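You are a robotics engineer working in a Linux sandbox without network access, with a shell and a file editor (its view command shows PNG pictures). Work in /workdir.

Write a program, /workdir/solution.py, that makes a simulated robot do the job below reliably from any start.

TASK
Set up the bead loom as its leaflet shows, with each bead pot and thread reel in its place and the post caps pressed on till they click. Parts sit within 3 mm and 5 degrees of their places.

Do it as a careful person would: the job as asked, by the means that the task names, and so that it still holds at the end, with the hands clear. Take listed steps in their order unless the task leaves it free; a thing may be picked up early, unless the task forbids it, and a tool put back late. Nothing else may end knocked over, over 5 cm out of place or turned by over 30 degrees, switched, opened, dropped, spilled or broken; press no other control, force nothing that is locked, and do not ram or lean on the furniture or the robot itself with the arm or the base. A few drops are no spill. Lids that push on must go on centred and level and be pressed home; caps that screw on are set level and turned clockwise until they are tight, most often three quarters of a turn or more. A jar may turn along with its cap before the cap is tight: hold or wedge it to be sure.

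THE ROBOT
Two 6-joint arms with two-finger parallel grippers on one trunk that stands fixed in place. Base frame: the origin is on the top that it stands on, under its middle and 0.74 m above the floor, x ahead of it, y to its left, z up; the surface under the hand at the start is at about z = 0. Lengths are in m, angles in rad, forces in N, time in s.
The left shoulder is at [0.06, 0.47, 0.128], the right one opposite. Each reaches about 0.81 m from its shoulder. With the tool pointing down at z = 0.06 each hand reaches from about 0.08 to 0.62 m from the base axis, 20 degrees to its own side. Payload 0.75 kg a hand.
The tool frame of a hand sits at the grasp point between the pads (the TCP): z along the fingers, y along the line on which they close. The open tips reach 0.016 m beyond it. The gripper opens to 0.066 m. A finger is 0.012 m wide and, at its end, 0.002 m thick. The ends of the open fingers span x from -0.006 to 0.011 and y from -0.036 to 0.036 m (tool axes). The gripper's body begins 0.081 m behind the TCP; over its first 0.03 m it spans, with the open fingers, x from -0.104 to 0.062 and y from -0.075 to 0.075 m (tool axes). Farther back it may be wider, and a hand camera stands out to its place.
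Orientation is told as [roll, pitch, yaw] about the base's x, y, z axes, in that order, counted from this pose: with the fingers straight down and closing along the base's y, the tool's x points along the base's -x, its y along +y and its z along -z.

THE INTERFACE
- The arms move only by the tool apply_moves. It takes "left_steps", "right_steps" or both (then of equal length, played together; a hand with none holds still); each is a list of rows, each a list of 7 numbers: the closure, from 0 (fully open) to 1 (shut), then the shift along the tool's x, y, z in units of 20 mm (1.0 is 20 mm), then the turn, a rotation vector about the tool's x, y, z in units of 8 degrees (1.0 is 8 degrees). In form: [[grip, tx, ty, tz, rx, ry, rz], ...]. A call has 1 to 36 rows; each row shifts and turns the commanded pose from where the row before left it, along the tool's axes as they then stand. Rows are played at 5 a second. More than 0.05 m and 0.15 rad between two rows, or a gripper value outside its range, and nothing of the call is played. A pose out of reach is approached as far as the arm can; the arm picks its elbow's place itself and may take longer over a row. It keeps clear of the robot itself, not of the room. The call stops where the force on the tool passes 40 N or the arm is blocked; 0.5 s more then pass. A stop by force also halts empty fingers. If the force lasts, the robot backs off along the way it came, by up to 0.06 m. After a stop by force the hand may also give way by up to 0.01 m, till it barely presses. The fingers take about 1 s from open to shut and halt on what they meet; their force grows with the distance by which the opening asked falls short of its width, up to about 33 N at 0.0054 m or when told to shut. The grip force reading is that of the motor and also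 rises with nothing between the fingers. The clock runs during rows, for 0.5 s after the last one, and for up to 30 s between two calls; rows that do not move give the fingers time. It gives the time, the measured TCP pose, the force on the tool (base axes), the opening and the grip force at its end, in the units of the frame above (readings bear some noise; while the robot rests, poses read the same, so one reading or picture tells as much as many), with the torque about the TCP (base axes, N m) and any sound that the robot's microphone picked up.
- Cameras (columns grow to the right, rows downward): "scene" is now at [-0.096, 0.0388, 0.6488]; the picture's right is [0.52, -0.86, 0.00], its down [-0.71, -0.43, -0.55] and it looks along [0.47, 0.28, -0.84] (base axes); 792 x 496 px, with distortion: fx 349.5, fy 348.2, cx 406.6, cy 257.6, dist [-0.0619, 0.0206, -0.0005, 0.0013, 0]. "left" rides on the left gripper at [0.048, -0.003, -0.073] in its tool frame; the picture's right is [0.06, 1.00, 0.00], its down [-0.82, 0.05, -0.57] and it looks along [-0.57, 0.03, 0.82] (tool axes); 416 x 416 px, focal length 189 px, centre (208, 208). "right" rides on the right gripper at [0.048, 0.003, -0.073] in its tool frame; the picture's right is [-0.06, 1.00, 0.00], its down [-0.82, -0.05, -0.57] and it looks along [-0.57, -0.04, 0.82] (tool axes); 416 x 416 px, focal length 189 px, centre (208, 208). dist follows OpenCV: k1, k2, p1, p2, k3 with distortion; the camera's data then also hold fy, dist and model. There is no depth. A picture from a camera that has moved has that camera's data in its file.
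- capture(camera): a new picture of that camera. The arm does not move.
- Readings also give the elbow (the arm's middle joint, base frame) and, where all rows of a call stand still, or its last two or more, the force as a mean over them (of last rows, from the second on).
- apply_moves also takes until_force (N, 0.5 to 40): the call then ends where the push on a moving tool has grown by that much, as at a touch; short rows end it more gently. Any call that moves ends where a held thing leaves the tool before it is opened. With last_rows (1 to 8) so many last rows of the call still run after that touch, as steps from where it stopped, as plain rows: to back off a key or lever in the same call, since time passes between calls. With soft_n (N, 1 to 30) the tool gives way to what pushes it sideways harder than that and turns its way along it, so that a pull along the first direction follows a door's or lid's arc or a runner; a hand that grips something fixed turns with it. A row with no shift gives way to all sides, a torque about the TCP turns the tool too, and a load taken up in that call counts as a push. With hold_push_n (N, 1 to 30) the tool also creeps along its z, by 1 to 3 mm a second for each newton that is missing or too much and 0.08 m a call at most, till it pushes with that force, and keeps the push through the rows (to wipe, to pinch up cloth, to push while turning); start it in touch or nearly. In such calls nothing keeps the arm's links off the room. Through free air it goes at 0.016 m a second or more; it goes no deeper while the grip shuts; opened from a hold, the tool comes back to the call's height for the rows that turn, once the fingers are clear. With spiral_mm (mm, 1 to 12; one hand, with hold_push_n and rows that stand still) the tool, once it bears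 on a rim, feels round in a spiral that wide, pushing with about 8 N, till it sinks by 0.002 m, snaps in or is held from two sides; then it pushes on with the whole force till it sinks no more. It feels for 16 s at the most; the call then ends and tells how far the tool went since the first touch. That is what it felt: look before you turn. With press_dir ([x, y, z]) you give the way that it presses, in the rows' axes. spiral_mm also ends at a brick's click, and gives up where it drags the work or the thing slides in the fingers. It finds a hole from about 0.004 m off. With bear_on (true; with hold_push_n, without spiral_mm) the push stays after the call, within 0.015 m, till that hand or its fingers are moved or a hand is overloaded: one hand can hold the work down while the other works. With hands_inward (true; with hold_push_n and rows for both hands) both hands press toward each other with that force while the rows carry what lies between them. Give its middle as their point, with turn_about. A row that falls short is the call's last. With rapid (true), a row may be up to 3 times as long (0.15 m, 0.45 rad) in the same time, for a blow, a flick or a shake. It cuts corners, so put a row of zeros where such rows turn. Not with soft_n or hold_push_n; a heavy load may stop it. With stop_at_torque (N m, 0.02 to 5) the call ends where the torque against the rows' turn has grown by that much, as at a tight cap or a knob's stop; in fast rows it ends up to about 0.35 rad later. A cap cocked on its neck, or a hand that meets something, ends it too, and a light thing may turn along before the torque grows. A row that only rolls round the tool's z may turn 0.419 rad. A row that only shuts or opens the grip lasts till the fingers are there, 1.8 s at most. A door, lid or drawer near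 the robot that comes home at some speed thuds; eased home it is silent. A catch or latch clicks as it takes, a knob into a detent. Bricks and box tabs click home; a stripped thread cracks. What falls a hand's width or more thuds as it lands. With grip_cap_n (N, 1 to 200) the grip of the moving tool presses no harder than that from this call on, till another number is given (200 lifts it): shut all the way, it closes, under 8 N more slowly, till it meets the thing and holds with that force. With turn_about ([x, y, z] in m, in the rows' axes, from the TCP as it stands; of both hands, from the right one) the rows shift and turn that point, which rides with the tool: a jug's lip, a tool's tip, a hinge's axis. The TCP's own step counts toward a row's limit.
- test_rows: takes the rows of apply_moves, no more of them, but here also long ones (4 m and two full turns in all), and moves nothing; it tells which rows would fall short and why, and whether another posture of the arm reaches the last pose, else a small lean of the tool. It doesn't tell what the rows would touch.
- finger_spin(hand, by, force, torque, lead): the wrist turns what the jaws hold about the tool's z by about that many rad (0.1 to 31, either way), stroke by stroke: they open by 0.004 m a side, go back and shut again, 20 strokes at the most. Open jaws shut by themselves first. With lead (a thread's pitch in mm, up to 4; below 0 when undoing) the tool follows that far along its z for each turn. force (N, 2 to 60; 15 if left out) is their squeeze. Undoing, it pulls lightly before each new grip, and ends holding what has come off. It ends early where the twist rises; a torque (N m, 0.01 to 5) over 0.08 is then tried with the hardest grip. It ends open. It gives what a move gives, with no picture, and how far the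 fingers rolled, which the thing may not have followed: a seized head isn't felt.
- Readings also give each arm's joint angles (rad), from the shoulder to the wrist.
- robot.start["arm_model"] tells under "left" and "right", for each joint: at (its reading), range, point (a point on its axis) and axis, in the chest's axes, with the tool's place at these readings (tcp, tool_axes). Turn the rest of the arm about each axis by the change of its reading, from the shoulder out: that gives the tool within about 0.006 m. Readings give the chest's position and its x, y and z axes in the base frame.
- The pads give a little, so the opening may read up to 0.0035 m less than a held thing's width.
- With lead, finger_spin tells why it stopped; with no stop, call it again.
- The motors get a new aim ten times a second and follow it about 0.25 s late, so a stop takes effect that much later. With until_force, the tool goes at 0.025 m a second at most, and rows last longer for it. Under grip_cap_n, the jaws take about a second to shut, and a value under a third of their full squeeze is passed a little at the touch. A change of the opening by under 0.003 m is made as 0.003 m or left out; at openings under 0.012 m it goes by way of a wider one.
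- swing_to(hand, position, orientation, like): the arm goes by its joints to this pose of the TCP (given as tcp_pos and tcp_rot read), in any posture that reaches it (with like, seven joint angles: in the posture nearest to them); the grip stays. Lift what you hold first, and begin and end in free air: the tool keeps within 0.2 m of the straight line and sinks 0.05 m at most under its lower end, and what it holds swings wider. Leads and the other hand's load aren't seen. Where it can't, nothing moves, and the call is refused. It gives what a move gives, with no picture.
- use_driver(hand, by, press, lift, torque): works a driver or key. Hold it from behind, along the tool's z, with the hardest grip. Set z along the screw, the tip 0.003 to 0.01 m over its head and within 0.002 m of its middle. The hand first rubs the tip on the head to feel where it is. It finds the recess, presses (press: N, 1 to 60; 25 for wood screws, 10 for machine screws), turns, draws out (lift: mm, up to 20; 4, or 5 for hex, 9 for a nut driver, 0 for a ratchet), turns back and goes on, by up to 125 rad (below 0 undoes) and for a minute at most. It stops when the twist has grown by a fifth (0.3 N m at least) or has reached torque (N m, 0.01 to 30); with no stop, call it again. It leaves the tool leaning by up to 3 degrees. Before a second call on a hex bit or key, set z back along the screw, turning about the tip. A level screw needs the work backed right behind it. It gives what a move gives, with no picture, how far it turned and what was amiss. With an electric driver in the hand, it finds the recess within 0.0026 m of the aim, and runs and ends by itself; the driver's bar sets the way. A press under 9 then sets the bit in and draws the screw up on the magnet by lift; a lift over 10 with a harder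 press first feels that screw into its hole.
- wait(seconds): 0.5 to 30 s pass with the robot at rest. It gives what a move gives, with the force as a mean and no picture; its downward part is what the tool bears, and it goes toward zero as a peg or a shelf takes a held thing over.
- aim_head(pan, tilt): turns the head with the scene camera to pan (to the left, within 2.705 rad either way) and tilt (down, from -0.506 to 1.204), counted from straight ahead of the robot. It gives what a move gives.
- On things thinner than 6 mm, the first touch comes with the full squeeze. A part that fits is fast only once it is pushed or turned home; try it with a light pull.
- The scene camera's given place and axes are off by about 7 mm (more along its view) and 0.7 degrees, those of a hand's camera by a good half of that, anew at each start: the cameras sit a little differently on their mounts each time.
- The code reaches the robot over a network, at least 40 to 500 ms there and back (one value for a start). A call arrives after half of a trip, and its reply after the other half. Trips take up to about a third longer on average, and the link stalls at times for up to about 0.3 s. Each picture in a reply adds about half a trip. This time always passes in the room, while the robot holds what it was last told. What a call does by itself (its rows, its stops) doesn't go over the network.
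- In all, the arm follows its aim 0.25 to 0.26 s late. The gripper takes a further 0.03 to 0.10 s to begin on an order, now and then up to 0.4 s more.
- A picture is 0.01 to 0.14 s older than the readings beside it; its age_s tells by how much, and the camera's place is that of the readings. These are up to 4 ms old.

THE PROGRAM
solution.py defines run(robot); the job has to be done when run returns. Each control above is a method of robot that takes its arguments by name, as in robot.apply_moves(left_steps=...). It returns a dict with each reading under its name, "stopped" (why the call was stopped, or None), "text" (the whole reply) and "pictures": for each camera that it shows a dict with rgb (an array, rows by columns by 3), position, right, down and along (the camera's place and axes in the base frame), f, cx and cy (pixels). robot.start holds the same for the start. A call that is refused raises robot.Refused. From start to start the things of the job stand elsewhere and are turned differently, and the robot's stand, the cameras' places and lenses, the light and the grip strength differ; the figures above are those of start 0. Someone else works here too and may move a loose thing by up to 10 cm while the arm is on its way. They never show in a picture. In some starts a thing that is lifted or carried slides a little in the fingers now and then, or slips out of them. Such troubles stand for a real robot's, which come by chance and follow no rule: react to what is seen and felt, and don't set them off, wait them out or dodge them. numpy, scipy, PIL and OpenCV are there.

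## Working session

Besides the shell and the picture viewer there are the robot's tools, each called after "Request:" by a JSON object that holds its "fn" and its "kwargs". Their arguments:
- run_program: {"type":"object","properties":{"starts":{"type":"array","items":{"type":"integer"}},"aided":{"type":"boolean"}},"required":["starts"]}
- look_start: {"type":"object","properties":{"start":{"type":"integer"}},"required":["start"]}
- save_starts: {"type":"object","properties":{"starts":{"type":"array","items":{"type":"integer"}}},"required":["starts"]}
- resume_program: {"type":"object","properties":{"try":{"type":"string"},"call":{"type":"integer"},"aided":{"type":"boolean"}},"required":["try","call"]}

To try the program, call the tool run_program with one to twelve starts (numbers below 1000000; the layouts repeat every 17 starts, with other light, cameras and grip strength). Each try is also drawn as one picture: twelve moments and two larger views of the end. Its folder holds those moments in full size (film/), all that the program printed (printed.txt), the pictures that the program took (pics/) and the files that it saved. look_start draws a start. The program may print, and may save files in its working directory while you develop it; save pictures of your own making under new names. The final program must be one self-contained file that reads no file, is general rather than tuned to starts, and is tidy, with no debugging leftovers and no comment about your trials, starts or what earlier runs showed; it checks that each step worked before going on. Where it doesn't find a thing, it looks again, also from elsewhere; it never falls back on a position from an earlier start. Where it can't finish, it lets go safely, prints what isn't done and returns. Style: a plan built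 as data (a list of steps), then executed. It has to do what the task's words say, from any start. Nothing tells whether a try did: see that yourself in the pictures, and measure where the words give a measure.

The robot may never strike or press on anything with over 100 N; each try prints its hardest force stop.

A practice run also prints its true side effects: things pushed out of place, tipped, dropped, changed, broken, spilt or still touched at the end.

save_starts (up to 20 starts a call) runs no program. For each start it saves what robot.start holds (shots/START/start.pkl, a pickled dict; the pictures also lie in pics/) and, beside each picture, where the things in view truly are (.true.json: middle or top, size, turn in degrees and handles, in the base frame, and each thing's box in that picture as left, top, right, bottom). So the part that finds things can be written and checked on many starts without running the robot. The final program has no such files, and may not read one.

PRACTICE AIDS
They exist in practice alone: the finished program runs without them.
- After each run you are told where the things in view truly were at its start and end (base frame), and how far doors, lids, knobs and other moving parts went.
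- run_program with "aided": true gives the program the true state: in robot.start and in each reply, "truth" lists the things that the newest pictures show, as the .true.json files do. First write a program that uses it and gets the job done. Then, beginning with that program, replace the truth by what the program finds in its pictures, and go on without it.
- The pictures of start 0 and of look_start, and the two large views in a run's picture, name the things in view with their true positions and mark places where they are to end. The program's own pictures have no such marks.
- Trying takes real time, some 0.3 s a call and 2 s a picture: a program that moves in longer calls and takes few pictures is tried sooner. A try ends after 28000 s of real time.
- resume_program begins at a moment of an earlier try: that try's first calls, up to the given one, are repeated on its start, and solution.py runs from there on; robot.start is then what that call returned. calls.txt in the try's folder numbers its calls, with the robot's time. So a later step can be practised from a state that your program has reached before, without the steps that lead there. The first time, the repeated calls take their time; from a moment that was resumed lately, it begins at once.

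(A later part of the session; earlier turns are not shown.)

Request:
{"fn": "run_program", "kwargs": {"starts": [9,12,15,2,13], "aided": true}}

```text
start 9: the program crashed; ended at 20 s after 9 calls; force stops 0; side effects: none; picture: runs/012_start9/film.png
truly, at the start (base frame, m): loom base middle [0.286, 0.142, 0.024], turned -92.0 degrees; slotted post middle [0.073, 0.16, 0.032], turned -41.0 degrees; slotted post middle [0.136, 0.061, 0.032], turned -28.0 degrees; slotted post middle [0.324, 0.417, 0.032], turned -147.0 degrees; slotted post middle [0.186, 0.434, 0.032], turned 89.0 degrees; warp roller middle [0.394, 0.229, 0.012], turned 5.0 degrees; warp comb middle [0.431, 0.37, 0.03], turned -152.0 degrees; warp roller middle [0.392, 0.025, 0.012], turned 3.0 degrees; warp comb middle [0.382, 0.508, 0.03], turned -148.0 degrees; red bead pot middle [0.34, -0.1, 0.014], turned -58.0 degrees; white bead pot middle [0.371, -0.176, 0.014], turned 100.0 degrees; blue bead pot middle [0.459, -0.1, 0.014], turned -5.0 degrees; black thread reel middle [0.451, 0.016, 0.019], turned -62.0 degrees; yellow thread reel middle [0.456, 0.152, 0.019], turned -20.0 degrees; post cap middle [0.159, 0.179, 0.008], turned 63.0 degrees; post cap middle [0.049, -0.092, 0.008], turned 168.0 degrees
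truly, at the end (base frame, m): loom base middle [0.286, 0.142, 0.024], turned -92.0 degrees; slotted post middle [0.073, 0.16, 0.032], turned -41.0 degrees; slotted post middle [0.136, 0.061, 0.032], turned -28.0 degrees; slotted post middle [0.324, 0.417, 0.032], turned -147.0 degrees; slotted post middle [0.186, 0.434, 0.032], turned 89.0 degrees; warp roller middle [0.394, 0.229, 0.012], turned 5.0 degrees; warp comb middle [0.431, 0.37, 0.03], turned -152.0 degrees; warp roller middle [0.392, 0.025, 0.012], turned 3.0 degrees; warp comb middle [0.382, 0.508, 0.03], turned -148.0 degrees; red bead pot middle [0.34, -0.1, 0.014], turned -58.0 degrees; white bead pot middle [0.371, -0.176, 0.014], turned 100.0 degrees; blue bead pot middle [0.459, -0.1, 0.014], turned -5.0 degrees; black thread reel middle [0.451, 0.016, 0.019], turned -62.0 degrees; yellow thread reel middle [0.456, 0.152, 0.019], turned -20.0 degrees; post cap middle [0.159, 0.179, 0.008], turned 63.0 degrees; post cap middle [0.049, -0.092, 0.008], turned 168.0 degrees
Traceback (most recent call last):
  File "solution.py", line 1687, in run
    job.prepare()
    ~~~~~~~~~~~^^
  File "solution.py", line 1535, in prepare
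    self.calibrate(arm)
    ~~~~~~~~~~~~~~^^^^^
  File "solution.py", line 1525, in calibrate
    self.travel(arm, poses[taken[-1]])
    ~~~~~~~~~~~^^^^^^^^^^^^^^^^^^^^^^^
  File "solution.py", line 1489, in travel
    arm.follow(*((pose, 0.045) for pose in clear_path(arm, goal, self.bench.obstacles(), self.load)))
    ~~~~~~~~~~^^^^^^^^^^^^^^^^^^^^^^^^^^^^^^^^^^^^^^^^^^^^^^^^^^^^^^^^^^^^^^^^^^^^^^^^^^^^^^^^^^^^^^^
  File "solution.py", line 909, in follow
    self._play(aims, **options)
    ~~~~~~~~~~^^^^^^^^^^^^^^^^^
  File "solution.py", line 891, in _play
    raise Setback(f"the {self.side} arm stopped: {trouble}")
<run_path>.Setback: the left arm stopped: stopped in row 9 (left hand): the arm was blocked (upper arm on something outside); the commanded pose is now the measured one

start 12: the program crashed; ended at 20 s after 9 calls; force stops 0; side effects: none; picture: runs/012_start12/film.png
truly, at the start (base frame, m): loom base middle [0.27, 0.13, 0.024], turned -90.0 degrees; slotted post middle [0.308, 0.424, 0.032], turned 71.0 degrees; slotted post middle [0.147, 0.344, 0.032], turned 86.0 degrees; slotted post middle [0.351, 0.364, 0.032], turned -133.0 degrees; slotted post middle [0.366, 0.53, 0.032], turned -6.0 degrees; warp roller middle [0.44, 0.171, 0.012], turned 3.0 degrees; warp comb middle [0.213, 0.484, 0.03], turned 30.0 degrees; warp roller middle [0.411, -0.001, 0.012], turned -4.0 degrees; warp comb middle [0.42, 0.418, 0.03], turned 95.0 degrees; red bead pot middle [0.49, -0.207, 0.014], turned -108.0 degrees; white bead pot middle [0.098, -0.02, 0.014], turned 93.0 degrees; blue bead pot middle [0.26, -0.129, 0.014], turned -69.0 degrees; black thread reel middle [0.412, 0.293, 0.019], turned 112.0 degrees; yellow thread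 reel middle [0.414, 0.361, 0.019], turned 89.0 degrees; post cap middle [0.138, -0.094, 0.008], turned -70.0 degrees; post cap middle [0.148, 0.116, 0.008], turned -3.0 degrees
truly, at the end (base frame, m): loom base middle [0.27, 0.13, 0.024], turned -90.0 degrees; slotted post middle [0.308, 0.424, 0.032], turned 71.0 degrees; slotted post middle [0.147, 0.344, 0.032], turned 86.0 degrees; slotted post middle [0.351, 0.364, 0.032], turned -133.0 degrees; slotted post middle [0.366, 0.53, 0.032], turned -6.0 degrees; warp roller middle [0.44, 0.171, 0.012], turned 3.0 degrees; warp comb middle [0.213, 0.484, 0.03], turned 30.0 degrees; warp roller middle [0.411, -0.001, 0.012], turned -4.0 degrees; warp comb middle [0.42, 0.418, 0.03], turned 95.0 degrees; red bead pot middle [0.49, -0.207, 0.014], turned -108.0 degrees; white bead pot middle [0.098, -0.02, 0.014], turned 93.0 degrees; blue bead pot middle [0.26, -0.129, 0.014], turned -69.0 degrees; black thread reel middle [0.412, 0.293, 0.019], turned 112.0 degrees; yellow thread reel middle [0.414, 0.361, 0.019], turned 89.0 degrees; post cap middle [0.138, -0.094, 0.008], turned -70.0 degrees; post cap middle [0.148, 0.116, 0.008], turned -3.0 degrees
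Traceback (most recent call last):
  File "solution.py", line 1687, in run
    job.prepare()
    ~~~~~~~~~~~^^
  File "solution.py", line 1535, in prepare
    self.calibrate(arm)
    ~~~~~~~~~~~~~~^^^^^
  File "solution.py", line 1525, in calibrate
    self.travel(arm, poses[taken[-1]])
    ~~~~~~~~~~~^^^^^^^^^^^^^^^^^^^^^^^
  File "solution.py", line 1489, in travel
    arm.follow(*((pose, 0.045) for pose in clear_path(arm, goal, self.bench.obstacles(), self.load)))
    ~~~~~~~~~~^^^^^^^^^^^^^^^^^^^^^^^^^^^^^^^^^^^^^^^^^^^^^^^^^^^^^^^^^^^^^^^^^^^^^^^^^^^^^^^^^^^^^^^
  File "solution.py", line 909, in follow
    self._play(aims, **options)
    ~~~~~~~~~~^^^^^^^^^^^^^^^^^
  File "solution.py", line 891, in _play
    raise Setback(f"the {self.side} arm stopped: {trouble}")
<run_path>.Setback: the left arm stopped: stopped in row 9 (left hand): the arm was blocked (upper arm on something outside); the commanded pose is now the measured one

start 15: the program crashed; ended at 19 s after 9 calls; force stops 0; side effects: none; picture: runs/012_start15/film.png
truly, at the start (base frame, m): loom base middle [0.27, 0.13, 0.024], turned -90.0 degrees; slotted post middle [0.47, 0.376, 0.032], turned -115.0 degrees; slotted post middle [0.07, 0.318, 0.032], turned 47.0 degrees; slotted post middle [0.134, 0.185, 0.032], turned 67.0 degrees; slotted post middle [0.127, 0.302, 0.032], turned 50.0 degrees; warp roller middle [0.448, 0.176, 0.012], turned -7.0 degrees; warp comb middle [0.368, 0.459, 0.03], turned 117.0 degrees; warp roller middle [0.367, -0.02, 0.012], turned 2.0 degrees; warp comb middle [0.248, 0.527, 0.03], turned -35.0 degrees; red bead pot middle [0.361, -0.157, 0.014], turned -81.0 degrees; white bead pot middle [0.471, -0.199, 0.014], turned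 -155.0 degrees; blue bead pot middle [0.43, -0.117, 0.014], turned 162.0 degrees; black thread reel middle [0.132, 0.008, 0.019], turned 56.0 degrees; yellow thread reel middle [0.425, 0.296, 0.019], turned 95.0 degrees; post cap middle [0.462, -0.033, 0.008], turned -97.0 degrees; post cap middle [0.239, -0.213, 0.008], turned -36.0 degrees
truly, at the end (base frame, m): loom base middle [0.27, 0.13, 0.024], turned -90.0 degrees; slotted post middle [0.47, 0.376, 0.032], turned -115.0 degrees; slotted post middle [0.07, 0.318, 0.032], turned 47.0 degrees; slotted post middle [0.134, 0.185, 0.032], turned 67.0 degrees; slotted post middle [0.127, 0.302, 0.032], turned 50.0 degrees; warp roller middle [0.448, 0.176, 0.012], turned -7.0 degrees; warp comb middle [0.368, 0.459, 0.03], turned 117.0 degrees; warp roller middle [0.367, -0.02, 0.012], turned 2.0 degrees; warp comb middle [0.248, 0.527, 0.03], turned -35.0 degrees; red bead pot middle [0.361, -0.157, 0.014], turned -81.0 degrees; white bead pot middle [0.471, -0.199, 0.014], turned -155.0 degrees; blue bead pot middle [0.43, -0.117, 0.014], turned 162.0 degrees; black thread reel middle [0.132, 0.008, 0.019], turned 56.0 degrees; yellow thread reel middle [0.425, 0.296, 0.019], turned 95.0 degrees; post cap middle [0.462, -0.033, 0.008], turned -97.0 degrees; post cap middle [0.239, -0.213, 0.008], turned -36.0 degrees
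Traceback (most recent call last):
  File "solution.py", line 1687, in run
    job.prepare()
    ~~~~~~~~~~~^^
  File "solution.py", line 1535, in prepare
    self.calibrate(arm)
    ~~~~~~~~~~~~~~^^^^^
  File "solution.py", line 1525, in calibrate
    self.travel(arm, poses[taken[-1]])
    ~~~~~~~~~~~^^^^^^^^^^^^^^^^^^^^^^^
  File "solution.py", line 1489, in travel
    arm.follow(*((pose, 0.045) for pose in clear_path(arm, goal, self.bench.obstacles(), self.load)))
    ~~~~~~~~~~^^^^^^^^^^^^^^^^^^^^^^^^^^^^^^^^^^^^^^^^^^^^^^^^^^^^^^^^^^^^^^^^^^^^^^^^^^^^^^^^^^^^^^^
  File "solution.py", line 909, in follow
    self._play(aims, **options)
    ~~~~~~~~~~^^^^^^^^^^^^^^^^^
  File "solution.py", line 891, in _play
    raise Setback(f"the {self.side} arm stopped: {trouble}")
<run_path>.Setback: the left arm stopped: stopped in row 9 (left hand): the arm was blocked (upper arm on something outside); the commanded pose is now the measured one

start 2: the program crashed; ended at 423 s after 194 calls; force stops 0; side effects: none; picture: runs/012_start2/film.png
truly, at the start (base frame, m): loom base middle [0.264, 0.112, 0.024], turned -83.0 degrees; slotted post middle [0.276, 0.323, 0.032], turned -76.0 degrees; slotted post middle [0.13, 0.213, 0.032], turned -144.0 degrees; slotted post middle [0.439, 0.26, 0.032], turned -41.0 degrees; slotted post middle [0.092, 0.037, 0.032], turned -18.0 degrees; warp roller middle [0.391, 0.21, 0.012], turned -3.0 degrees; warp comb middle [0.439, 0.332, 0.03], turned -100.0 degrees; warp roller middle [0.382, -0.033, 0.012], turned 2.0 degrees; warp comb middle [0.042, 0.311, 0.03], turned -174.0 degrees; red bead pot middle [0.297, -0.107, 0.014], turned 33.0 degrees; white bead pot middle [0.439, -0.067, 0.014],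 turned 97.0 degrees; blue bead pot middle [0.109, -0.184, 0.014], turned -4.0 degrees; black thread reel middle [0.412, -0.147, 0.019], turned 46.0 degrees; yellow thread reel middle [0.443, 0.05, 0.019], turned 78.0 degrees; post cap middle [0.187, -0.155, 0.008], turned -175.0 degrees; post cap middle [0.203, -0.208, 0.008], turned 68.0 degrees
truly, at the end (base frame, m): loom base middle [0.24, 0.096, 0.024], turned -82.0 degrees; slotted post middle [0.276, 0.323, 0.032], turned -76.0 degrees; slotted post middle [0.13, 0.213, 0.032], turned -144.0 degrees; slotted post middle [0.439, 0.26, 0.032], turned -41.0 degrees; slotted post middle [0.092, 0.037, 0.032], turned -18.0 degrees; warp roller middle [0.391, 0.21, 0.012], turned -3.0 degrees; warp comb middle [0.226, 0.197, 0.049], turned -82.0 degrees; warp roller middle [0.382, -0.033, 0.012], turned 2.0 degrees; warp comb middle [0.042, 0.311, 0.03], turned -174.0 degrees; red bead pot middle [0.207, 0.148, 0.033], turned 23.0 degrees; white bead pot middle [0.214, 0.092, 0.033], turned 154.0 degrees; blue bead pot middle [0.223, 0.037, 0.033], turned -33.0 degrees; black thread reel middle [0.271, 0.136, 0.038], turned 1.0 degrees; yellow thread reel middle [0.281, 0.067, 0.038], turned 68.0 degrees; post cap middle [0.187, -0.155, 0.008], turned -175.0 degrees; post cap middle [0.203, -0.208, 0.008], turned 68.0 degrees
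comb at 102, 0 mm: the left arm stopped: stopped in row 13 (left hand): the arm was blocked (upper arm on something outside); the commanded pose is now the measured one
comb at 102, 0 mm: the left arm stopped: stopped in row 10 (left hand): the arm was blocked (upper arm on something outside); the commanded pose is now the measured one
comb at 102, 0 mm: the left arm stopped: stopped in row 9 (left hand): the arm was blocked (upper arm on something outside); the commanded pose is now the measured one
comb at 102, 0 mm: the left arm stopped: stopped in row 9 (left hand): the arm was blocked (upper arm on something outside); the commanded pose is now the measured one
comb at 102, 0 mm: the left arm stopped: stopped in row 9 (left hand): the arm was blocked (upper arm on something outside); the commanded pose is now the measured one
comb at 102, 0 mm: the left arm stopped: stopped in row 9 (left hand): the arm was blocked (upper arm on something outside); the commanded pose is now the measured one
Traceback (most recent call last):
  File "solution.py", line 1689, in run
    job.carry_out(step)
    ~~~~~~~~~~~~~^^^^^^
  File "solution.py", line 1678, in carry_out
    raise Setback(f"the {step.part} did not get to its place")
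<run_path>.Setback: the comb did not get to its place

start 13: the program crashed; ended at 825 s after 500 calls; force stops 3, the hardest at 43 N; side effects: loom cap0 is still touched; loom cap2 is still touched; picture: runs/012_start13/film.png
truly, at the start (base frame, m): loom base middle [0.279, 0.159, 0.024], turned -92.0 degrees; slotted post middle [0.476, 0.369, 0.032], turned 20.0 degrees; slotted post middle [0.026, 0.276, 0.032], turned -141.0 degrees; slotted post middle [0.06, 0.199, 0.032], turned -99.0 degrees; slotted post middle [0.314, 0.465, 0.032], turned 94.0 degrees; warp roller middle [0.425, 0.226, 0.012], turned -4.0 degrees; warp comb middle [0.252, 0.546, 0.03], turned -83.0 degrees; warp roller middle [0.385, 0.035, 0.012], turned 0.0 degrees; warp comb middle [0.434, 0.461, 0.03], turned -159.0 degrees; red bead pot middle [0.061, -0.111, 0.014], turned 28.0 degrees; white bead pot middle [0.263, -0.145, 0.014], turned 72.0 degrees; blue bead pot middle [0.344, -0.111, 0.014], turned 123.0 degrees; black thread reel middle [0.195, -0.048, 0.019], turned 27.0 degrees; yellow thread reel middle [0.43, 0.037, 0.019], turned 78.0 degrees; post cap middle [0.205, -0.108, 0.008], turned 4.0 degrees; post cap middle [0.416, -0.154, 0.008], turned -51.0 degrees
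truly, at the end (base frame, m): loom base middle [0.278, 0.161, 0.024], turned -92.0 degrees; slotted post middle [0.329, 0.304, 0.051], turned -92.0 degrees; slotted post middle [0.32, 0.015, 0.051], turned -92.0 degrees; slotted post middle [0.228, 0.018, 0.051], turned -92.0 degrees; slotted post middle [0.238, 0.307, 0.051], turned -92.0 degrees; warp roller middle [0.191, 0.307, 0.06], turned -88.0 degrees; warp comb middle [0.275, 0.059, 0.049], turned 88.0 degrees; warp roller middle [0.275, 0.016, 0.061], turned 88.0 degrees; warp comb middle [0.282, 0.263, 0.049], turned -91.0 degrees; red bead pot middle [0.254, 0.217, 0.033], turned 116.0 degrees; white bead pot middle [0.253, 0.161, 0.033], turned 71.0 degrees; blue bead pot middle [0.251, 0.106, 0.033], turned -167.0 degrees; black thread reel middle [0.315, 0.194, 0.038], turned -47.0 degrees; yellow thread reel middle [0.313, 0.125, 0.038], turned 59.0 degrees; post cap middle [0.24, 0.306, 0.083], turned -93.0 degrees; post cap middle [0.416, -0.154, 0.008], turned -51.0 degrees
roller at 145, 0 mm: no way was found to bring the roller to its place
cap at -145, -46 mm: the left arm stopped: stopped in row 5 (left hand): the arm was blocked (upper arm on something outside); the commanded pose is now the measured one
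cap at -145, -46 mm: the cap is not where it was
cap at -145, -46 mm: the cap is not where it was
cap at -145, -46 mm: the left arm stopped: stopped in row 4 (left hand): the force on the tool passed its limit at 43 N (the readings are from after the stop); the commanded pose is now the measured one
cap at -145, -46 mm: the left arm stopped: stopped in row 4 (left hand): the force on the tool passed its limit at 41 N (the readings are from after the stop); the commanded pose is now the measured one
cap at -145, -46 mm: the left arm stopped: stopped in row 6 (left hand): the force on the tool passed its limit at 40 N (the readings are from after the stop); the commanded pose is now the measured one
Traceback (most recent call last):
  File "solution.py", line 1689, in run
    job.carry_out(step)
    ~~~~~~~~~~~~~^^^^^^
  File "solution.py", line 1678, in carry_out
    raise Setback(f"the {step.part} did not get to its place")
<run_path>.Setback: the cap did not get to its place
```

```bash
cd /workdir; ls; ls runs | tail -30; wc -l src/*.py dev/hooks.py
```

```text
dev
pics
runs
shots
solution.py
src
start0
tmp
002_start2
003_start2
004_start11
004_start2
004_start5
005_start14
005_start9
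006_start9
007_start10
007_start13
007_start4
008_start10
008_start13
008_start4
009_start0
010_start12
010_start15
010_start9
011_start12
011_start15
011_start9
012_start12
012_start13
012_start15
012_start2
012_start9
  144 src/a_geometry.py
  108 src/b_shapes.py
  281 src/c_vision.py
  171 src/d_finder.py
  268 src/e_arm.py
  203 src/f_room.py
  167 src/g_bench.py
  114 src/h_moves.py
  234 src/i_job.py
   60 dev/hooks.py
 1750 total
```

```bash
cd /workdir; cat src/a_geometry.py src/b_shapes.py src/e_arm.py
```

```text
import functools
import itertools
import math
from dataclasses import dataclass, field

import cv2
import numpy as np
from scipy.spatial.transform import Rotation

cv2.setNumThreads(1)

MM = 0.001
UP = np.array([0.0, 0.0, 1.0])


# ---------------------------------------------------------------- poses

def turn(vector):
    """Rotation matrix of a rotation vector."""
    return cv2.Rodrigues(np.asarray(vector, float))[0]


def turn_vector(matrix):
    return Rotation.from_matrix(matrix).as_rotvec()


def frame(rotation=None, position=(0, 0, 0)):
    pose = np.eye(4)
    if rotation is not None:
        pose[:3, :3] = rotation
    pose[:3, 3] = position
    return pose


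def upright(x, y, z=0.0, yaw=0.0):
    return frame(turn([0, 0, yaw]), (x, y, z))


def inverse(pose):
    return frame(pose[:3, :3].T, -pose[:3, :3].T @ pose[:3, 3])


def carry(pose, points):
    return np.asarray(points) @ pose[:3, :3].T + pose[:3, 3]


def shifted(pose, shift):
    return frame(pose[:3, :3], pose[:3, 3] + shift)


def nudged(pose, step):
    """The pose shifted by step[:3] and turned about its origin by step[3:], both in the outer axes."""
    return frame(turn(step[3:]) @ pose[:3, :3], pose[:3, 3] + step[:3])


def difference(pose, other):
    """The step that nudges `other` into `pose`."""
    return np.r_[pose[:3, 3] - other[:3, 3], turn_vector(pose[:3, :3] @ other[:3, :3].T)]


def yaw_of(pose):
    return np.arctan2(pose[1, 0], pose[0, 0])


def lean_of(pose):
    return np.arccos(np.clip(pose[2, 2], -1, 1))


def wrapped(angle, period=2 * np.pi):
    return (angle + period / 2) % period - period / 2


def length(vector):
    return float(np.linalg.norm(vector))


def unit(vectors):
    return vectors / np.linalg.norm(vectors, axis=-1, keepdims=True)


# ---------------------------------------------------------------- solids

class Prism:
    """A convex outline drawn out along z (sizes in mm), with convex hollows cut out of it."""

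    def __init__(self, outline, bottom, top, paint=None, place=None, hollows=(), top_outline=None):
        outline = np.asarray(outline, float)
        above = outline if top_outline is None else np.asarray(top_outline, float)
        n = len(outline)
        corners = np.vstack([np.c_[outline, np.full(n, bottom)], np.c_[above, np.full(n, top)]]) * MM
        if place is not None:
            corners = carry(place, corners)
        this, after = np.arange(n), (np.arange(n) + 1) % n
        axis = np.cross(corners[1] - corners[0], corners[2] - corners[1])
        normals = np.vstack([np.cross(corners[after] - corners[this], corners[this + n] - corners[this]), -axis, axis])
        self.normals = normals / np.linalg.norm(normals, axis=1)[:, None]
        self.offsets = (self.normals * corners[np.r_[this, 0, n]]).sum(1)
        self.ends = np.vstack([np.c_[this, after], np.c_[this + n, after + n], np.c_[after, after + n]])
        self.faces = np.vstack([np.c_[this, np.full(n, n)], np.c_[this, np.full(n, n + 1)], np.c_[this, after]])
        self.smooth = np.r_[np.zeros(2 * n, bool), np.full(n, n > 8)]
        self.corners, self.paint, self.hollows = corners, paint, hollows
        self.middle = corners.mean(0)
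        self.radius = np.linalg.norm(corners - self.middle, axis=1).max()

    def _span(self, origin, rays):
        slope = rays @ self.normals.T
        slope[np.abs(slope) < 1e-12] = 1e-12
        reach = (self.offsets - self.normals @ origin) / slope
        entry, leave = np.where(slope < 0, reach, -np.inf), np.where(slope > 0, reach, np.inf)
        return entry.max(1), leave.min(1), entry.argmax(1), leave.argmin(1)

    def cast(self, origin, rays):
        """How far each unit ray goes before it meets the prism, and the normal there."""
        near, far, face, _ = self._span(origin, rays)
        normal = self.normals[face]
        for hollow in self.hollows:
            start, end, _, wall = hollow._span(origin, rays)
            inside = (start <= near + 1e-6) & (near < end)
            near = np.where(inside, end + 2e-6, near)
            normal[inside] = -hollow.normals[wall[inside]]
        return np.where((near < far) & (near > 0), near, np.inf), normal

    def edges(self, eye):
        """End points of the edges that may show from `eye`."""
        found = []
        for prism in (self, *self.hollows):
            facing = (prism.normals @ eye > prism.offsets)[prism.faces]
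            shows = facing.any(1) if prism is self else np.ones(len(facing), bool)
            shows &= ~prism.smooth | (facing[:, 0] != facing[:, 1])
            found.append(prism.corners[prism.ends[shows]])
        return np.vstack(found)

    def depth_outside(self, points):
        """A lower bound of each point's distance from the prism; below zero inside it."""
        return (points @ self.normals.T - self.offsets).max(1)


def oblong(width, depth, x=0.0, y=0.0):
    return np.array([[-1, -1], [1, -1], [1, 1], [-1, 1]]) * [width / 2, depth / 2] + [x, y]


def disc(diameter, x=0.0, y=0.0, sides=28):
    angle = np.arange(sides) * 2 * np.pi / sides
    return np.c_[np.cos(angle), np.sin(angle)] * diameter / 2 + [x, y]


# ---------------------------------------------------------------- the kit

# Each paint's brightness, redness and yellowness against the table's (log units), and how far the last two vary.
PAINTS = {
    "table": (0.0, 0.0, 0.0, 0.04, 0.05), "pine": (0.35, -0.07, -0.01, 0.03, 0.04), "pin": (0.0, -0.09, -0.02, 0.05, 0.06),
    "cherry": (-0.54, 0.31, 0.10, 0.08, 0.08), "mahogany": (-0.42, 0.27, 0.17, 0.07, 0.08),
    "walnut": (-0.66, 0.04, -0.09, 0.07, 0.08), "barrel": (-0.2, 0.24, 0.12, 0.06, 0.07),
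    "steel": (0.1, -0.14, -0.19, 0.06, 0.06), "spring": (-0.2, -0.1, -0.18, 0.08, 0.07),
    "lid": (0.38, -0.14, -0.2, 0.07, 0.07), "white": (0.33, -0.13, -0.18, 0.06, 0.07), "paper": (0.35, -0.14, -0.17, 0.06, 0.07),
    "red": (-0.3, 0.55, -0.24, 0.25, 0.11), "blue": (-0.3, -0.42, -0.7, 0.18, 0.25), "yellow": (-0.2, 0.05, 0.8, 0.08, 0.25),
    "black": (-1.1, -0.13, -0.22, 0.06, 0.07), "finger": (-1.15, -0.12, -0.18, 0.06, 0.07),
}
GLARE = {"red": [(0.2, 0.2, -0.18, 0.1, 0.08)], "blue": [(0.15, -0.26, -0.42, 0.08, 0.08)],
         "white": [(0.45, -0.05, -0.08, 0.04, 0.04)], "lid": [(0.45, -0.05, -0.08, 0.05, 0.05)]}
BOTH = (-1, 1)
ALONG_Y = frame(turn([-np.pi / 2, 0, 0]))
BOARD_TOP = 9.5


@dataclass(eq=False)
class Kind:
    """A kind of thing. Its origin is its middle, its z is up when it stands as in the leaflet; sizes are in mm."""
    name: str
    size: tuple
    solids: list
    round: bool = False
    period: float = np.pi       # the turn about z after which it looks the same

    @property
    def shape(self):
        return self.name.split()[-1]

    @property
    def half(self):
        return np.array(self.size) * MM / 2

    def standing(self, x, y, yaw=0.0, rest=np.eye(3), level=0.0):
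        """Its pose on a level surface, rolled by `rest` from upright."""
        return frame(turn([0, 0, yaw]) @ rest, (x, y, level + np.abs(rest[2]) @ self.half))


def post():
    slot = Prism(oblong(9.2, 21.8), 5.3, 32)
    return Kind("post", (26, 22, 64), [Prism(oblong(26, 21.8), -32, 32, "cherry", hollows=[slot])])


def comb():
    solids = [Prism(oblong(21.7, 96), -30, 22, "mahogany"), Prism(disc(6.4, 0, -27, 10), -40.5, 40.5, "spring", ALONG_Y)]
    for side in BOTH:
        end = oblong(9.4, 5.6, 0, side * 43.3)
        solids += [Prism(end, 22, 29.5, "mahogany"), Prism(end, 29.5, 30, "steel")]
    return Kind("comb", (22, 96, 60), solids)


def roller():
    solids = [Prism(disc(20, sides=20), -33.2, 33.2, "barrel", ALONG_Y)]
    for side in BOTH:
        solids.append(Prism(disc(6.8, sides=12), *sorted((side * 33.2, side * 60.2)), "steel", ALONG_Y))
        solids.append(Prism(disc(23.6, sides=12), *sorted((side * 60.2, side * 75)), "walnut", ALONG_Y))
    return Kind("roller", (23, 150, 23), solids)


def pot(paint):
    solids = [Prism(disc(34.5), -14, 7, paint), Prism(disc(36), 7, 14, "lid"), Prism(disc(29), 14, 14.1, paint)]
    return Kind(paint + " pot", (36, 36, 28), solids, True)


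def reel(paint):
    core = Prism(disc(18.4, sides=20), -19, 19, "lid", hollows=[Prism(disc(6.9, sides=12), -19, 19)])
    return Kind(paint + " reel", (29, 29, 38), [Prism(disc(29), -15, 15, paint), core], True)


def cap():
    return Kind("cap", (34, 30, 16), [Prism(oblong(34, 30), -8, 8, "walnut")])


def loom():
    """The loom's base: x runs along the board, and the rings are on its -y side."""
    top = BOARD_TOP
    solids = [Prism(oblong(333.7, 134), -top, top, "pine")]
    for a, b in itertools.product(BOTH, BOTH):
        solids.append(Prism(oblong(11, 11, a * 145, b * 46), top, top + 12.2, "cherry"))
        solids.append(Prism(disc(7.3, a * 102, b * 30, 14), top, top + 11.7, "cherry"))
    solids += [Prism(disc(5.3, a * 35, 36, 12), top, top + 26.7, "pin") for a in BOTH]
    for x in (-56, 0, 56):
        solids.append(Prism(disc(44.7, x, -26), top, top + 6, "walnut", hollows=[Prism(disc(37.7, x, -26), top, top + 6)]))
    return Kind("loom", (334, 134, 2 * top), solids, period=2 * np.pi)


def leaflet():
    """A leaflet on its stand, leaning back along x."""
    wedge = Prism(oblong(174, 440), -126, 126, "paper", top_outline=oblong(2, 440, 86))
    return Kind("leaflet", (174, 440, 252), [wedge], period=2 * np.pi)


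def fingers(opening):
    """The two fingers' front halves in the tool frame."""
    def section(side, x0, x1, y0, y1):
        return oblong(x1 - x0, y1 - y0, (x0 + x1) / 2, side * (y0 + y1 + opening / MM) / 2)
    return [Prism(section(side, -22.4, 19, 5.7, 27.3), -41, 15.7, "finger", top_outline=section(side, -2.05, 7.75, 0.1, 1.8))
            for side in BOTH]


KINDS = {kind.name: kind for kind in (post(), comb(), roller(), cap(), pot("red"), pot("white"), pot("blue"),
                                      reel("black"), reel("yellow"))}
LOOM, LEAFLET = loom(), leaflet()


# ---------------------------------------------------------------- the robot

SIDES = ("left", "right")
TOOL_DOWN = np.diag([-1.0, 1.0, -1.0])
WIDEST = 0.066
BIAS_STEP = np.array([0.003, 0.003, 0.004, 0.01, 0.01, 0.01])
ROW_SHIFT, ROW_TURN, ROWS_A_CALL = 0.02, np.radians(8), 36


class Setback(Exception):
    """Something did not go as planned; the step may be tried again."""


def about_y(angle):
    return turn([0, angle, 0])


def about_z(angle):
    return turn([0, 0, angle])


class Chain:
    """An arm's kinematics. Its angles: waist, upper arm (from upright), elbow's bend, forearm roll, wrist pitch, tool roll."""
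    WAIST_INWARD, WAIST_OUTWARD = 1.3, 0.6

    def __init__(self, start, side):
        model = start["arm_model"][side]
        points = np.array([*model["point"], model["tcp"]])[[1, 3, 5, 7]]
        self.shoulder = points[0] + start["chest position"]
        self.upper, self.fore, self.hand = np.linalg.norm(np.diff(points, axis=0), axis=1)
        waist = sorted(np.sign(self.shoulder[1]) * np.array([-self.WAIST_INWARD, self.WAIST_OUTWARD]))
        self.limits = np.array([waist, (-1.2, 1.33), (0.42, 2.75), (-1.4, 1.4), (0.25, 2.1), (-2.93, 2.93)])

    def angles(self, pose):
        x, y, z = pose[:3, 3] - self.hand * pose[:3, 2] - self.shoulder
        cosine = (x * x + y * y + z * z - self.upper ** 2 - self.fore ** 2) / (2 * self.upper * self.fore)
        waist, bend = math.atan2(y, x), math.acos(max(-1.0, min(1.0, cosine)))
        upper = math.atan2(math.hypot(x, y), z) - math.atan2(self.fore * math.sin(bend), self.upper + self.fore * math.cos(bend))
        wrist = (about_z(waist) @ about_y(upper + bend)).T @ pose[:3, :3]
        return np.array([waist, upper, bend, math.atan2(wrist[1, 2], wrist[0, 2]),
                         math.acos(max(-1.0, min(1.0, wrist[2, 2]))), math.atan2(wrist[2, 1], -wrist[2, 0])])

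    def joints(self, angles):
        """The places of the shoulder, the elbow and the wrist, and the tool's pose."""
        waist, upper, bend, roll, pitch, spin = angles
        forearm = about_z(waist) @ about_y(upper + bend)
        elbow = self.shoulder + self.upper * (about_z(waist) @ about_y(upper))[:, 2]
        wrist = elbow + self.fore * forearm[:, 2]
        tool = forearm @ about_z(roll) @ about_y(pitch) @ about_z(spin)
        return self.shoulder, elbow, wrist, frame(tool, wrist + self.hand * tool[:, 2])

    def pose(self, angles):
        return self.joints(angles)[3]


class Calibration:
    """A Kalman filter over what the readings leave unknown: joint offsets, flex, camera mounts and the loom's pose."""
    ARM = {"offsets": [0.025] * 5 + [0.05], "mount": [0.004] * 3 + [0.005] * 3, "flex": [0.0007] * 3 + [0.003] * 3}

    def __init__(self):
        spreads = {(side, name): spread for side in SIDES for name, spread in self.ARM.items()}
        spreads.update(scene=[0.005, 0.005, 0.01, 0.009, 0.009, 0.009], loom=[0.02, 0.02, 0.05])
        ends = np.cumsum([len(spread) for spread in spreads.values()])
        self.slots = {name: slice(end - len(spread), end) for (name, spread), end in zip(spreads.items(), ends)}
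        self.first = np.concatenate(list(spreads.values())) ** 2
        self.state, self.spread = np.zeros(len(self.first)), np.diag(self.first)

    def __getitem__(self, name):
        return self.state[self.slots[name]]

    def loom_pose(self):
        return LOOM.standing(*self["loom"])

    def fade(self, name, kept):
        """Keeps only a share of what is known of some unknowns."""
        slot = self.slots[name]
        self.spread[slot] *= kept
        self.spread[:, slot] *= kept
        self.spread[slot, slot] += np.diag(self.first[slot]) * (1 - kept ** 2)
        if name != "loom":
            self.state[slot] *= kept

    def loosen(self, name, spreads):
        """Allows for a change in some unknowns."""
        self.spread[self.slots[name], self.slots[name]] += np.diag(np.square(spreads))

    def learn(self, view, bodies, others, predict, least_support):
        """Fits a view and takes it in. `predict` gives the camera's pose and that of the first body, which carries the rest."""
        state, (camera, pose) = self.state, predict()
        slopes = []
        for step in np.eye(len(state)) * 1e-5:
            self.state = state + step
            slopes.append(np.r_[difference(predict()[0], camera), difference(predict()[1], pose)] / 1e-5)
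        self.state, slope = state, np.array(slopes).T
        prior = slope @ self.spread @ slope.T + np.eye(12) * 1e-10
        riders = [inverse(bodies[0].pose) @ body.pose for body in bodies]

        def model(values):
            return nudged(camera, values[:6]), [nudged(pose, values[6:]) @ rider for rider in riders]
        fit = locate(view, bodies, others, model, prior, trust=0.15)
        good = fit.support[0] > least_support and fit.seen[0] > 60
        if good:
            gain = self.spread @ slope.T @ np.linalg.inv(prior)
            self.state = state + gain @ fit.values
            self.spread = self.spread - gain @ (prior - fit.spread) @ gain.T
            self.spread = (self.spread + self.spread.T) / 2
        else:
            place_all(view, bodies, model, np.zeros(12))
        return good


class Arm:
    """Moves one arm and looks through its camera, in true poses as far as the calibration knows them."""

    def __init__(self, robot, side, calibration):
        self.robot, self.side, self.calibration = robot, side, calibration
        self.chain, self.reply = Chain(robot.start, side), robot.start
        self.aim, self.wish, self.aim_known = self.reading, self.reading, False     # as commanded, and as meant to be read
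        self.heading, self.closure = np.zeros(6), 0.0
        self.told_mount = inverse(self.reading) @ View(robot.start["pictures"][side]).told_pose
        self.bias, self.sounds = np.zeros(6), []

    @property
    def reading(self):
        rotation = Rotation.from_euler("xyz", self.reply[self.side + "_tcp_rot"]).as_matrix()
        return frame(rotation @ TOOL_DOWN, self.reply[self.side + "_tcp_pos"])

    @property
    def width(self):
        return self.reply[self.side + "_width"]

    @property
    def force(self):
        return self.reply[self.side + "_contact_force"]

    @property
    def pose(self):
        return self.true_of(self.reading)

    @property
    def target(self):
        return self.true_of(self.wish)

    @property
    def mount(self):
        return nudged(self.told_mount, self.calibration[self.side, "mount"])

    def true_of(self, reading):
        pose = self.chain.pose(self.chain.angles(reading) + self.calibration[self.side, "offsets"])
        return nudged(pose, self.calibration[self.side, "flex"])

    def reading_for(self, pose):
        angles = self.chain.angles(nudged(pose, -self.calibration[self.side, "flex"]))
        return self.chain.pose(angles - self.calibration[self.side, "offsets"])

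    def margin(self, pose):
        """How far the joints stay from their limits at the pose; below zero where it is out of reach."""
        angles, limits = self.chain.angles(pose) - self.calibration[self.side, "offsets"], self.chain.limits
        return min((angles - limits[:, 0]).min(), (limits[:, 1] - angles).min())

    def _take(self, reply):
        self.reply = reply
        self.sounds += [str(value) for name, value in reply.items() if "sound" in name]
        short = any("out of reach" in name for name in reply)
        if short or reply["stopped"]:
            self._lose_aim()
        return "out of reach" if short else reply["stopped"]

    def _lose_aim(self):
        self.aim, self.wish, self.aim_known = self.reading, self.reading, False

    def _play(self, aims, may_stop=False, **options):
        rows = []
        for aim in aims:
            start, step = self.aim, difference(aim, self.aim)
            count = int(np.ceil(max(length(step[:3]) / 0.048, length(step[3:]) / 0.145, 1e-6)))
            for number in range(count):
                after = nudged(start, step * (number + 1) / count)
                row, self.aim = inverse(self.aim) @ after, after
                rows.append([float(value) for value in (self.closure, *row[:3, 3] / ROW_SHIFT, *turn_vector(row[:3, :3]) / ROW_TURN)])
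            self.calibration.fade((self.side, "flex"), np.exp(-length(step[:3]) / 0.4 - length(step[3:]) / 2.8))
        for first in range(0, len(rows), ROWS_A_CALL):
            trouble = self._take(self.robot.apply_moves(**{self.side + "_steps": rows[first:first + ROWS_A_CALL]}, **options))
            if trouble and not may_stop:
                raise Setback(f"the {self.side} arm stopped: {trouble}")
            if trouble:
                return

    def _aim_for(self, wish):
        """The command that makes up for the shoulder's and the elbow's sag, which is greater when they lift."""
        angles = self.chain.angles(wish)
        self.heading, self.wish = np.clip(self.heading + (angles - self.chain.angles(self.wish)) / 0.003, -1, 1), wish
        lever, lifting = np.sin(angles[1]), (1 - self.heading) / 2
        return self.chain.pose(angles - [0, 0.002 + 0.007 * lever + (0.025 + 0.009 * lever) * lifting[1], 0.016 * lifting[2] - 0.003, 0, 0, 0])

    def follow(self, *legs, **options):
        """Goes straight from pose to pose; a leg is a pose and the length of its rows."""
        aims = []
        for pose, pace in legs:
            start, step = self.wish, difference(self.reading_for(pose), self.wish)
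            count = int(np.ceil(max(length(step[:3]) / pace, length(step[3:]) / 0.14, 1e-6)))
            aims += [self._aim_for(nudged(start, step * (number + 1) / count)) for number in range(count)]
        self._play(aims, **options)

    def creep(self, *stages):
        """Goes slowly through the poses; after each, it aims off by as much as the joints have lagged."""
        for pose in stages:
            self.follow((nudged(pose, self.bias), 0.0035))
            log("  creep", mm(difference(self.pose, pose)), "bias", mm(self.bias))  #D
            self.bias = self.bias + 0.8 * np.clip(difference(pose, self.pose), -BIAS_STEP, BIAS_STEP)

    def press(self, newtons, way, rows=6, **options):
        """Pushes along `way` with a held force."""
        self._play([self.aim] * rows, may_stop=True, hold_push_n=newtons,
                   press_dir=[float(value) for value in self.pose[:3, :3].T @ way], **options)
        self._lose_aim()

    def touch(self, way, newtons):
        """Goes along `way` till the push has grown by so much, and gives way again."""
        self._play([shifted(self.aim, way * share) for share in np.linspace(0, 1, 1 + int(np.ceil(length(way) / 0.002)))[1:]],
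                   may_stop=True, until_force=newtons)
        self._lose_aim()

    def anchor(self):
        """In free air, gives the arm an absolute command where the last one isn't known."""
        self.bias = np.zeros(6)
        if not self.aim_known:
            self._lose_aim()
            angles = Rotation.from_matrix(self.aim[:3, :3] @ TOOL_DOWN).as_euler("xyz")
            try:
                self.aim_known = True
                self._take(self.robot.swing_to(hand=self.side, position=self.aim[:3, 3].tolist(), orientation=angles.tolist(),
                                               like=list(self.reply[self.side + "_joint angles"])))
            except self.robot.Refused:
                self.aim_known = False

    def set_opening(self, opening):
        """The opening that the next rows ask for."""
        self.closure = float(np.clip(1 - opening / WIDEST, 0, 1))

    def grip(self, opening):
        self.set_opening(opening)
        self._play([self.aim] * 2)

    def look(self, picture=None):
        """A view from the hand, with the fingers masked, and a function that tells the tool's pose in it."""
        view = View(picture or self.robot.capture(camera=self.side)["pictures"][self.side])
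        reading = view.told_pose @ inverse(self.told_mount)
        view.pose = self.mount
        for side, finger in zip(BOTH, fingers(self.width)):
            root = (np.array([[29, 5.5, -48], [29, 65, -48], [29, 5.5, -64], [-26, 7, -54], [-26, 7, -72]]) * MM
                    + [0, self.width / 2, 0]) * [1, side, 1]
            mask = np.zeros_like(view.hidden)
            for corners in (np.vstack([finger.corners, root[3:]]), root):
                cv2.fillConvexPoly(mask, cv2.convexHull(np.int32(view.project(corners))), 1)
            view.hidden |= np.maximum.accumulate(mask[:, ::side], 1)[:, ::side]
        view.hidden = cv2.dilate(view.hidden, np.ones((5, 5), np.uint8))
        view.pose = self.true_of(reading) @ self.mount
        return view, lambda: self.true_of(reading)

    def learn_mount(self, picture):
        """Finds where the camera sits on the hand from the fingers' outline."""
        view, place = View(picture), upright(0, 0, 1)
        view.hidden[235:] = 1
        hand = Body(Kind("fingers", (0, 0, 0), fingers(self.width)), place)
        return self.calibration.learn(view, [hand], [], lambda: (place @ self.mount, place), 0.4)
```

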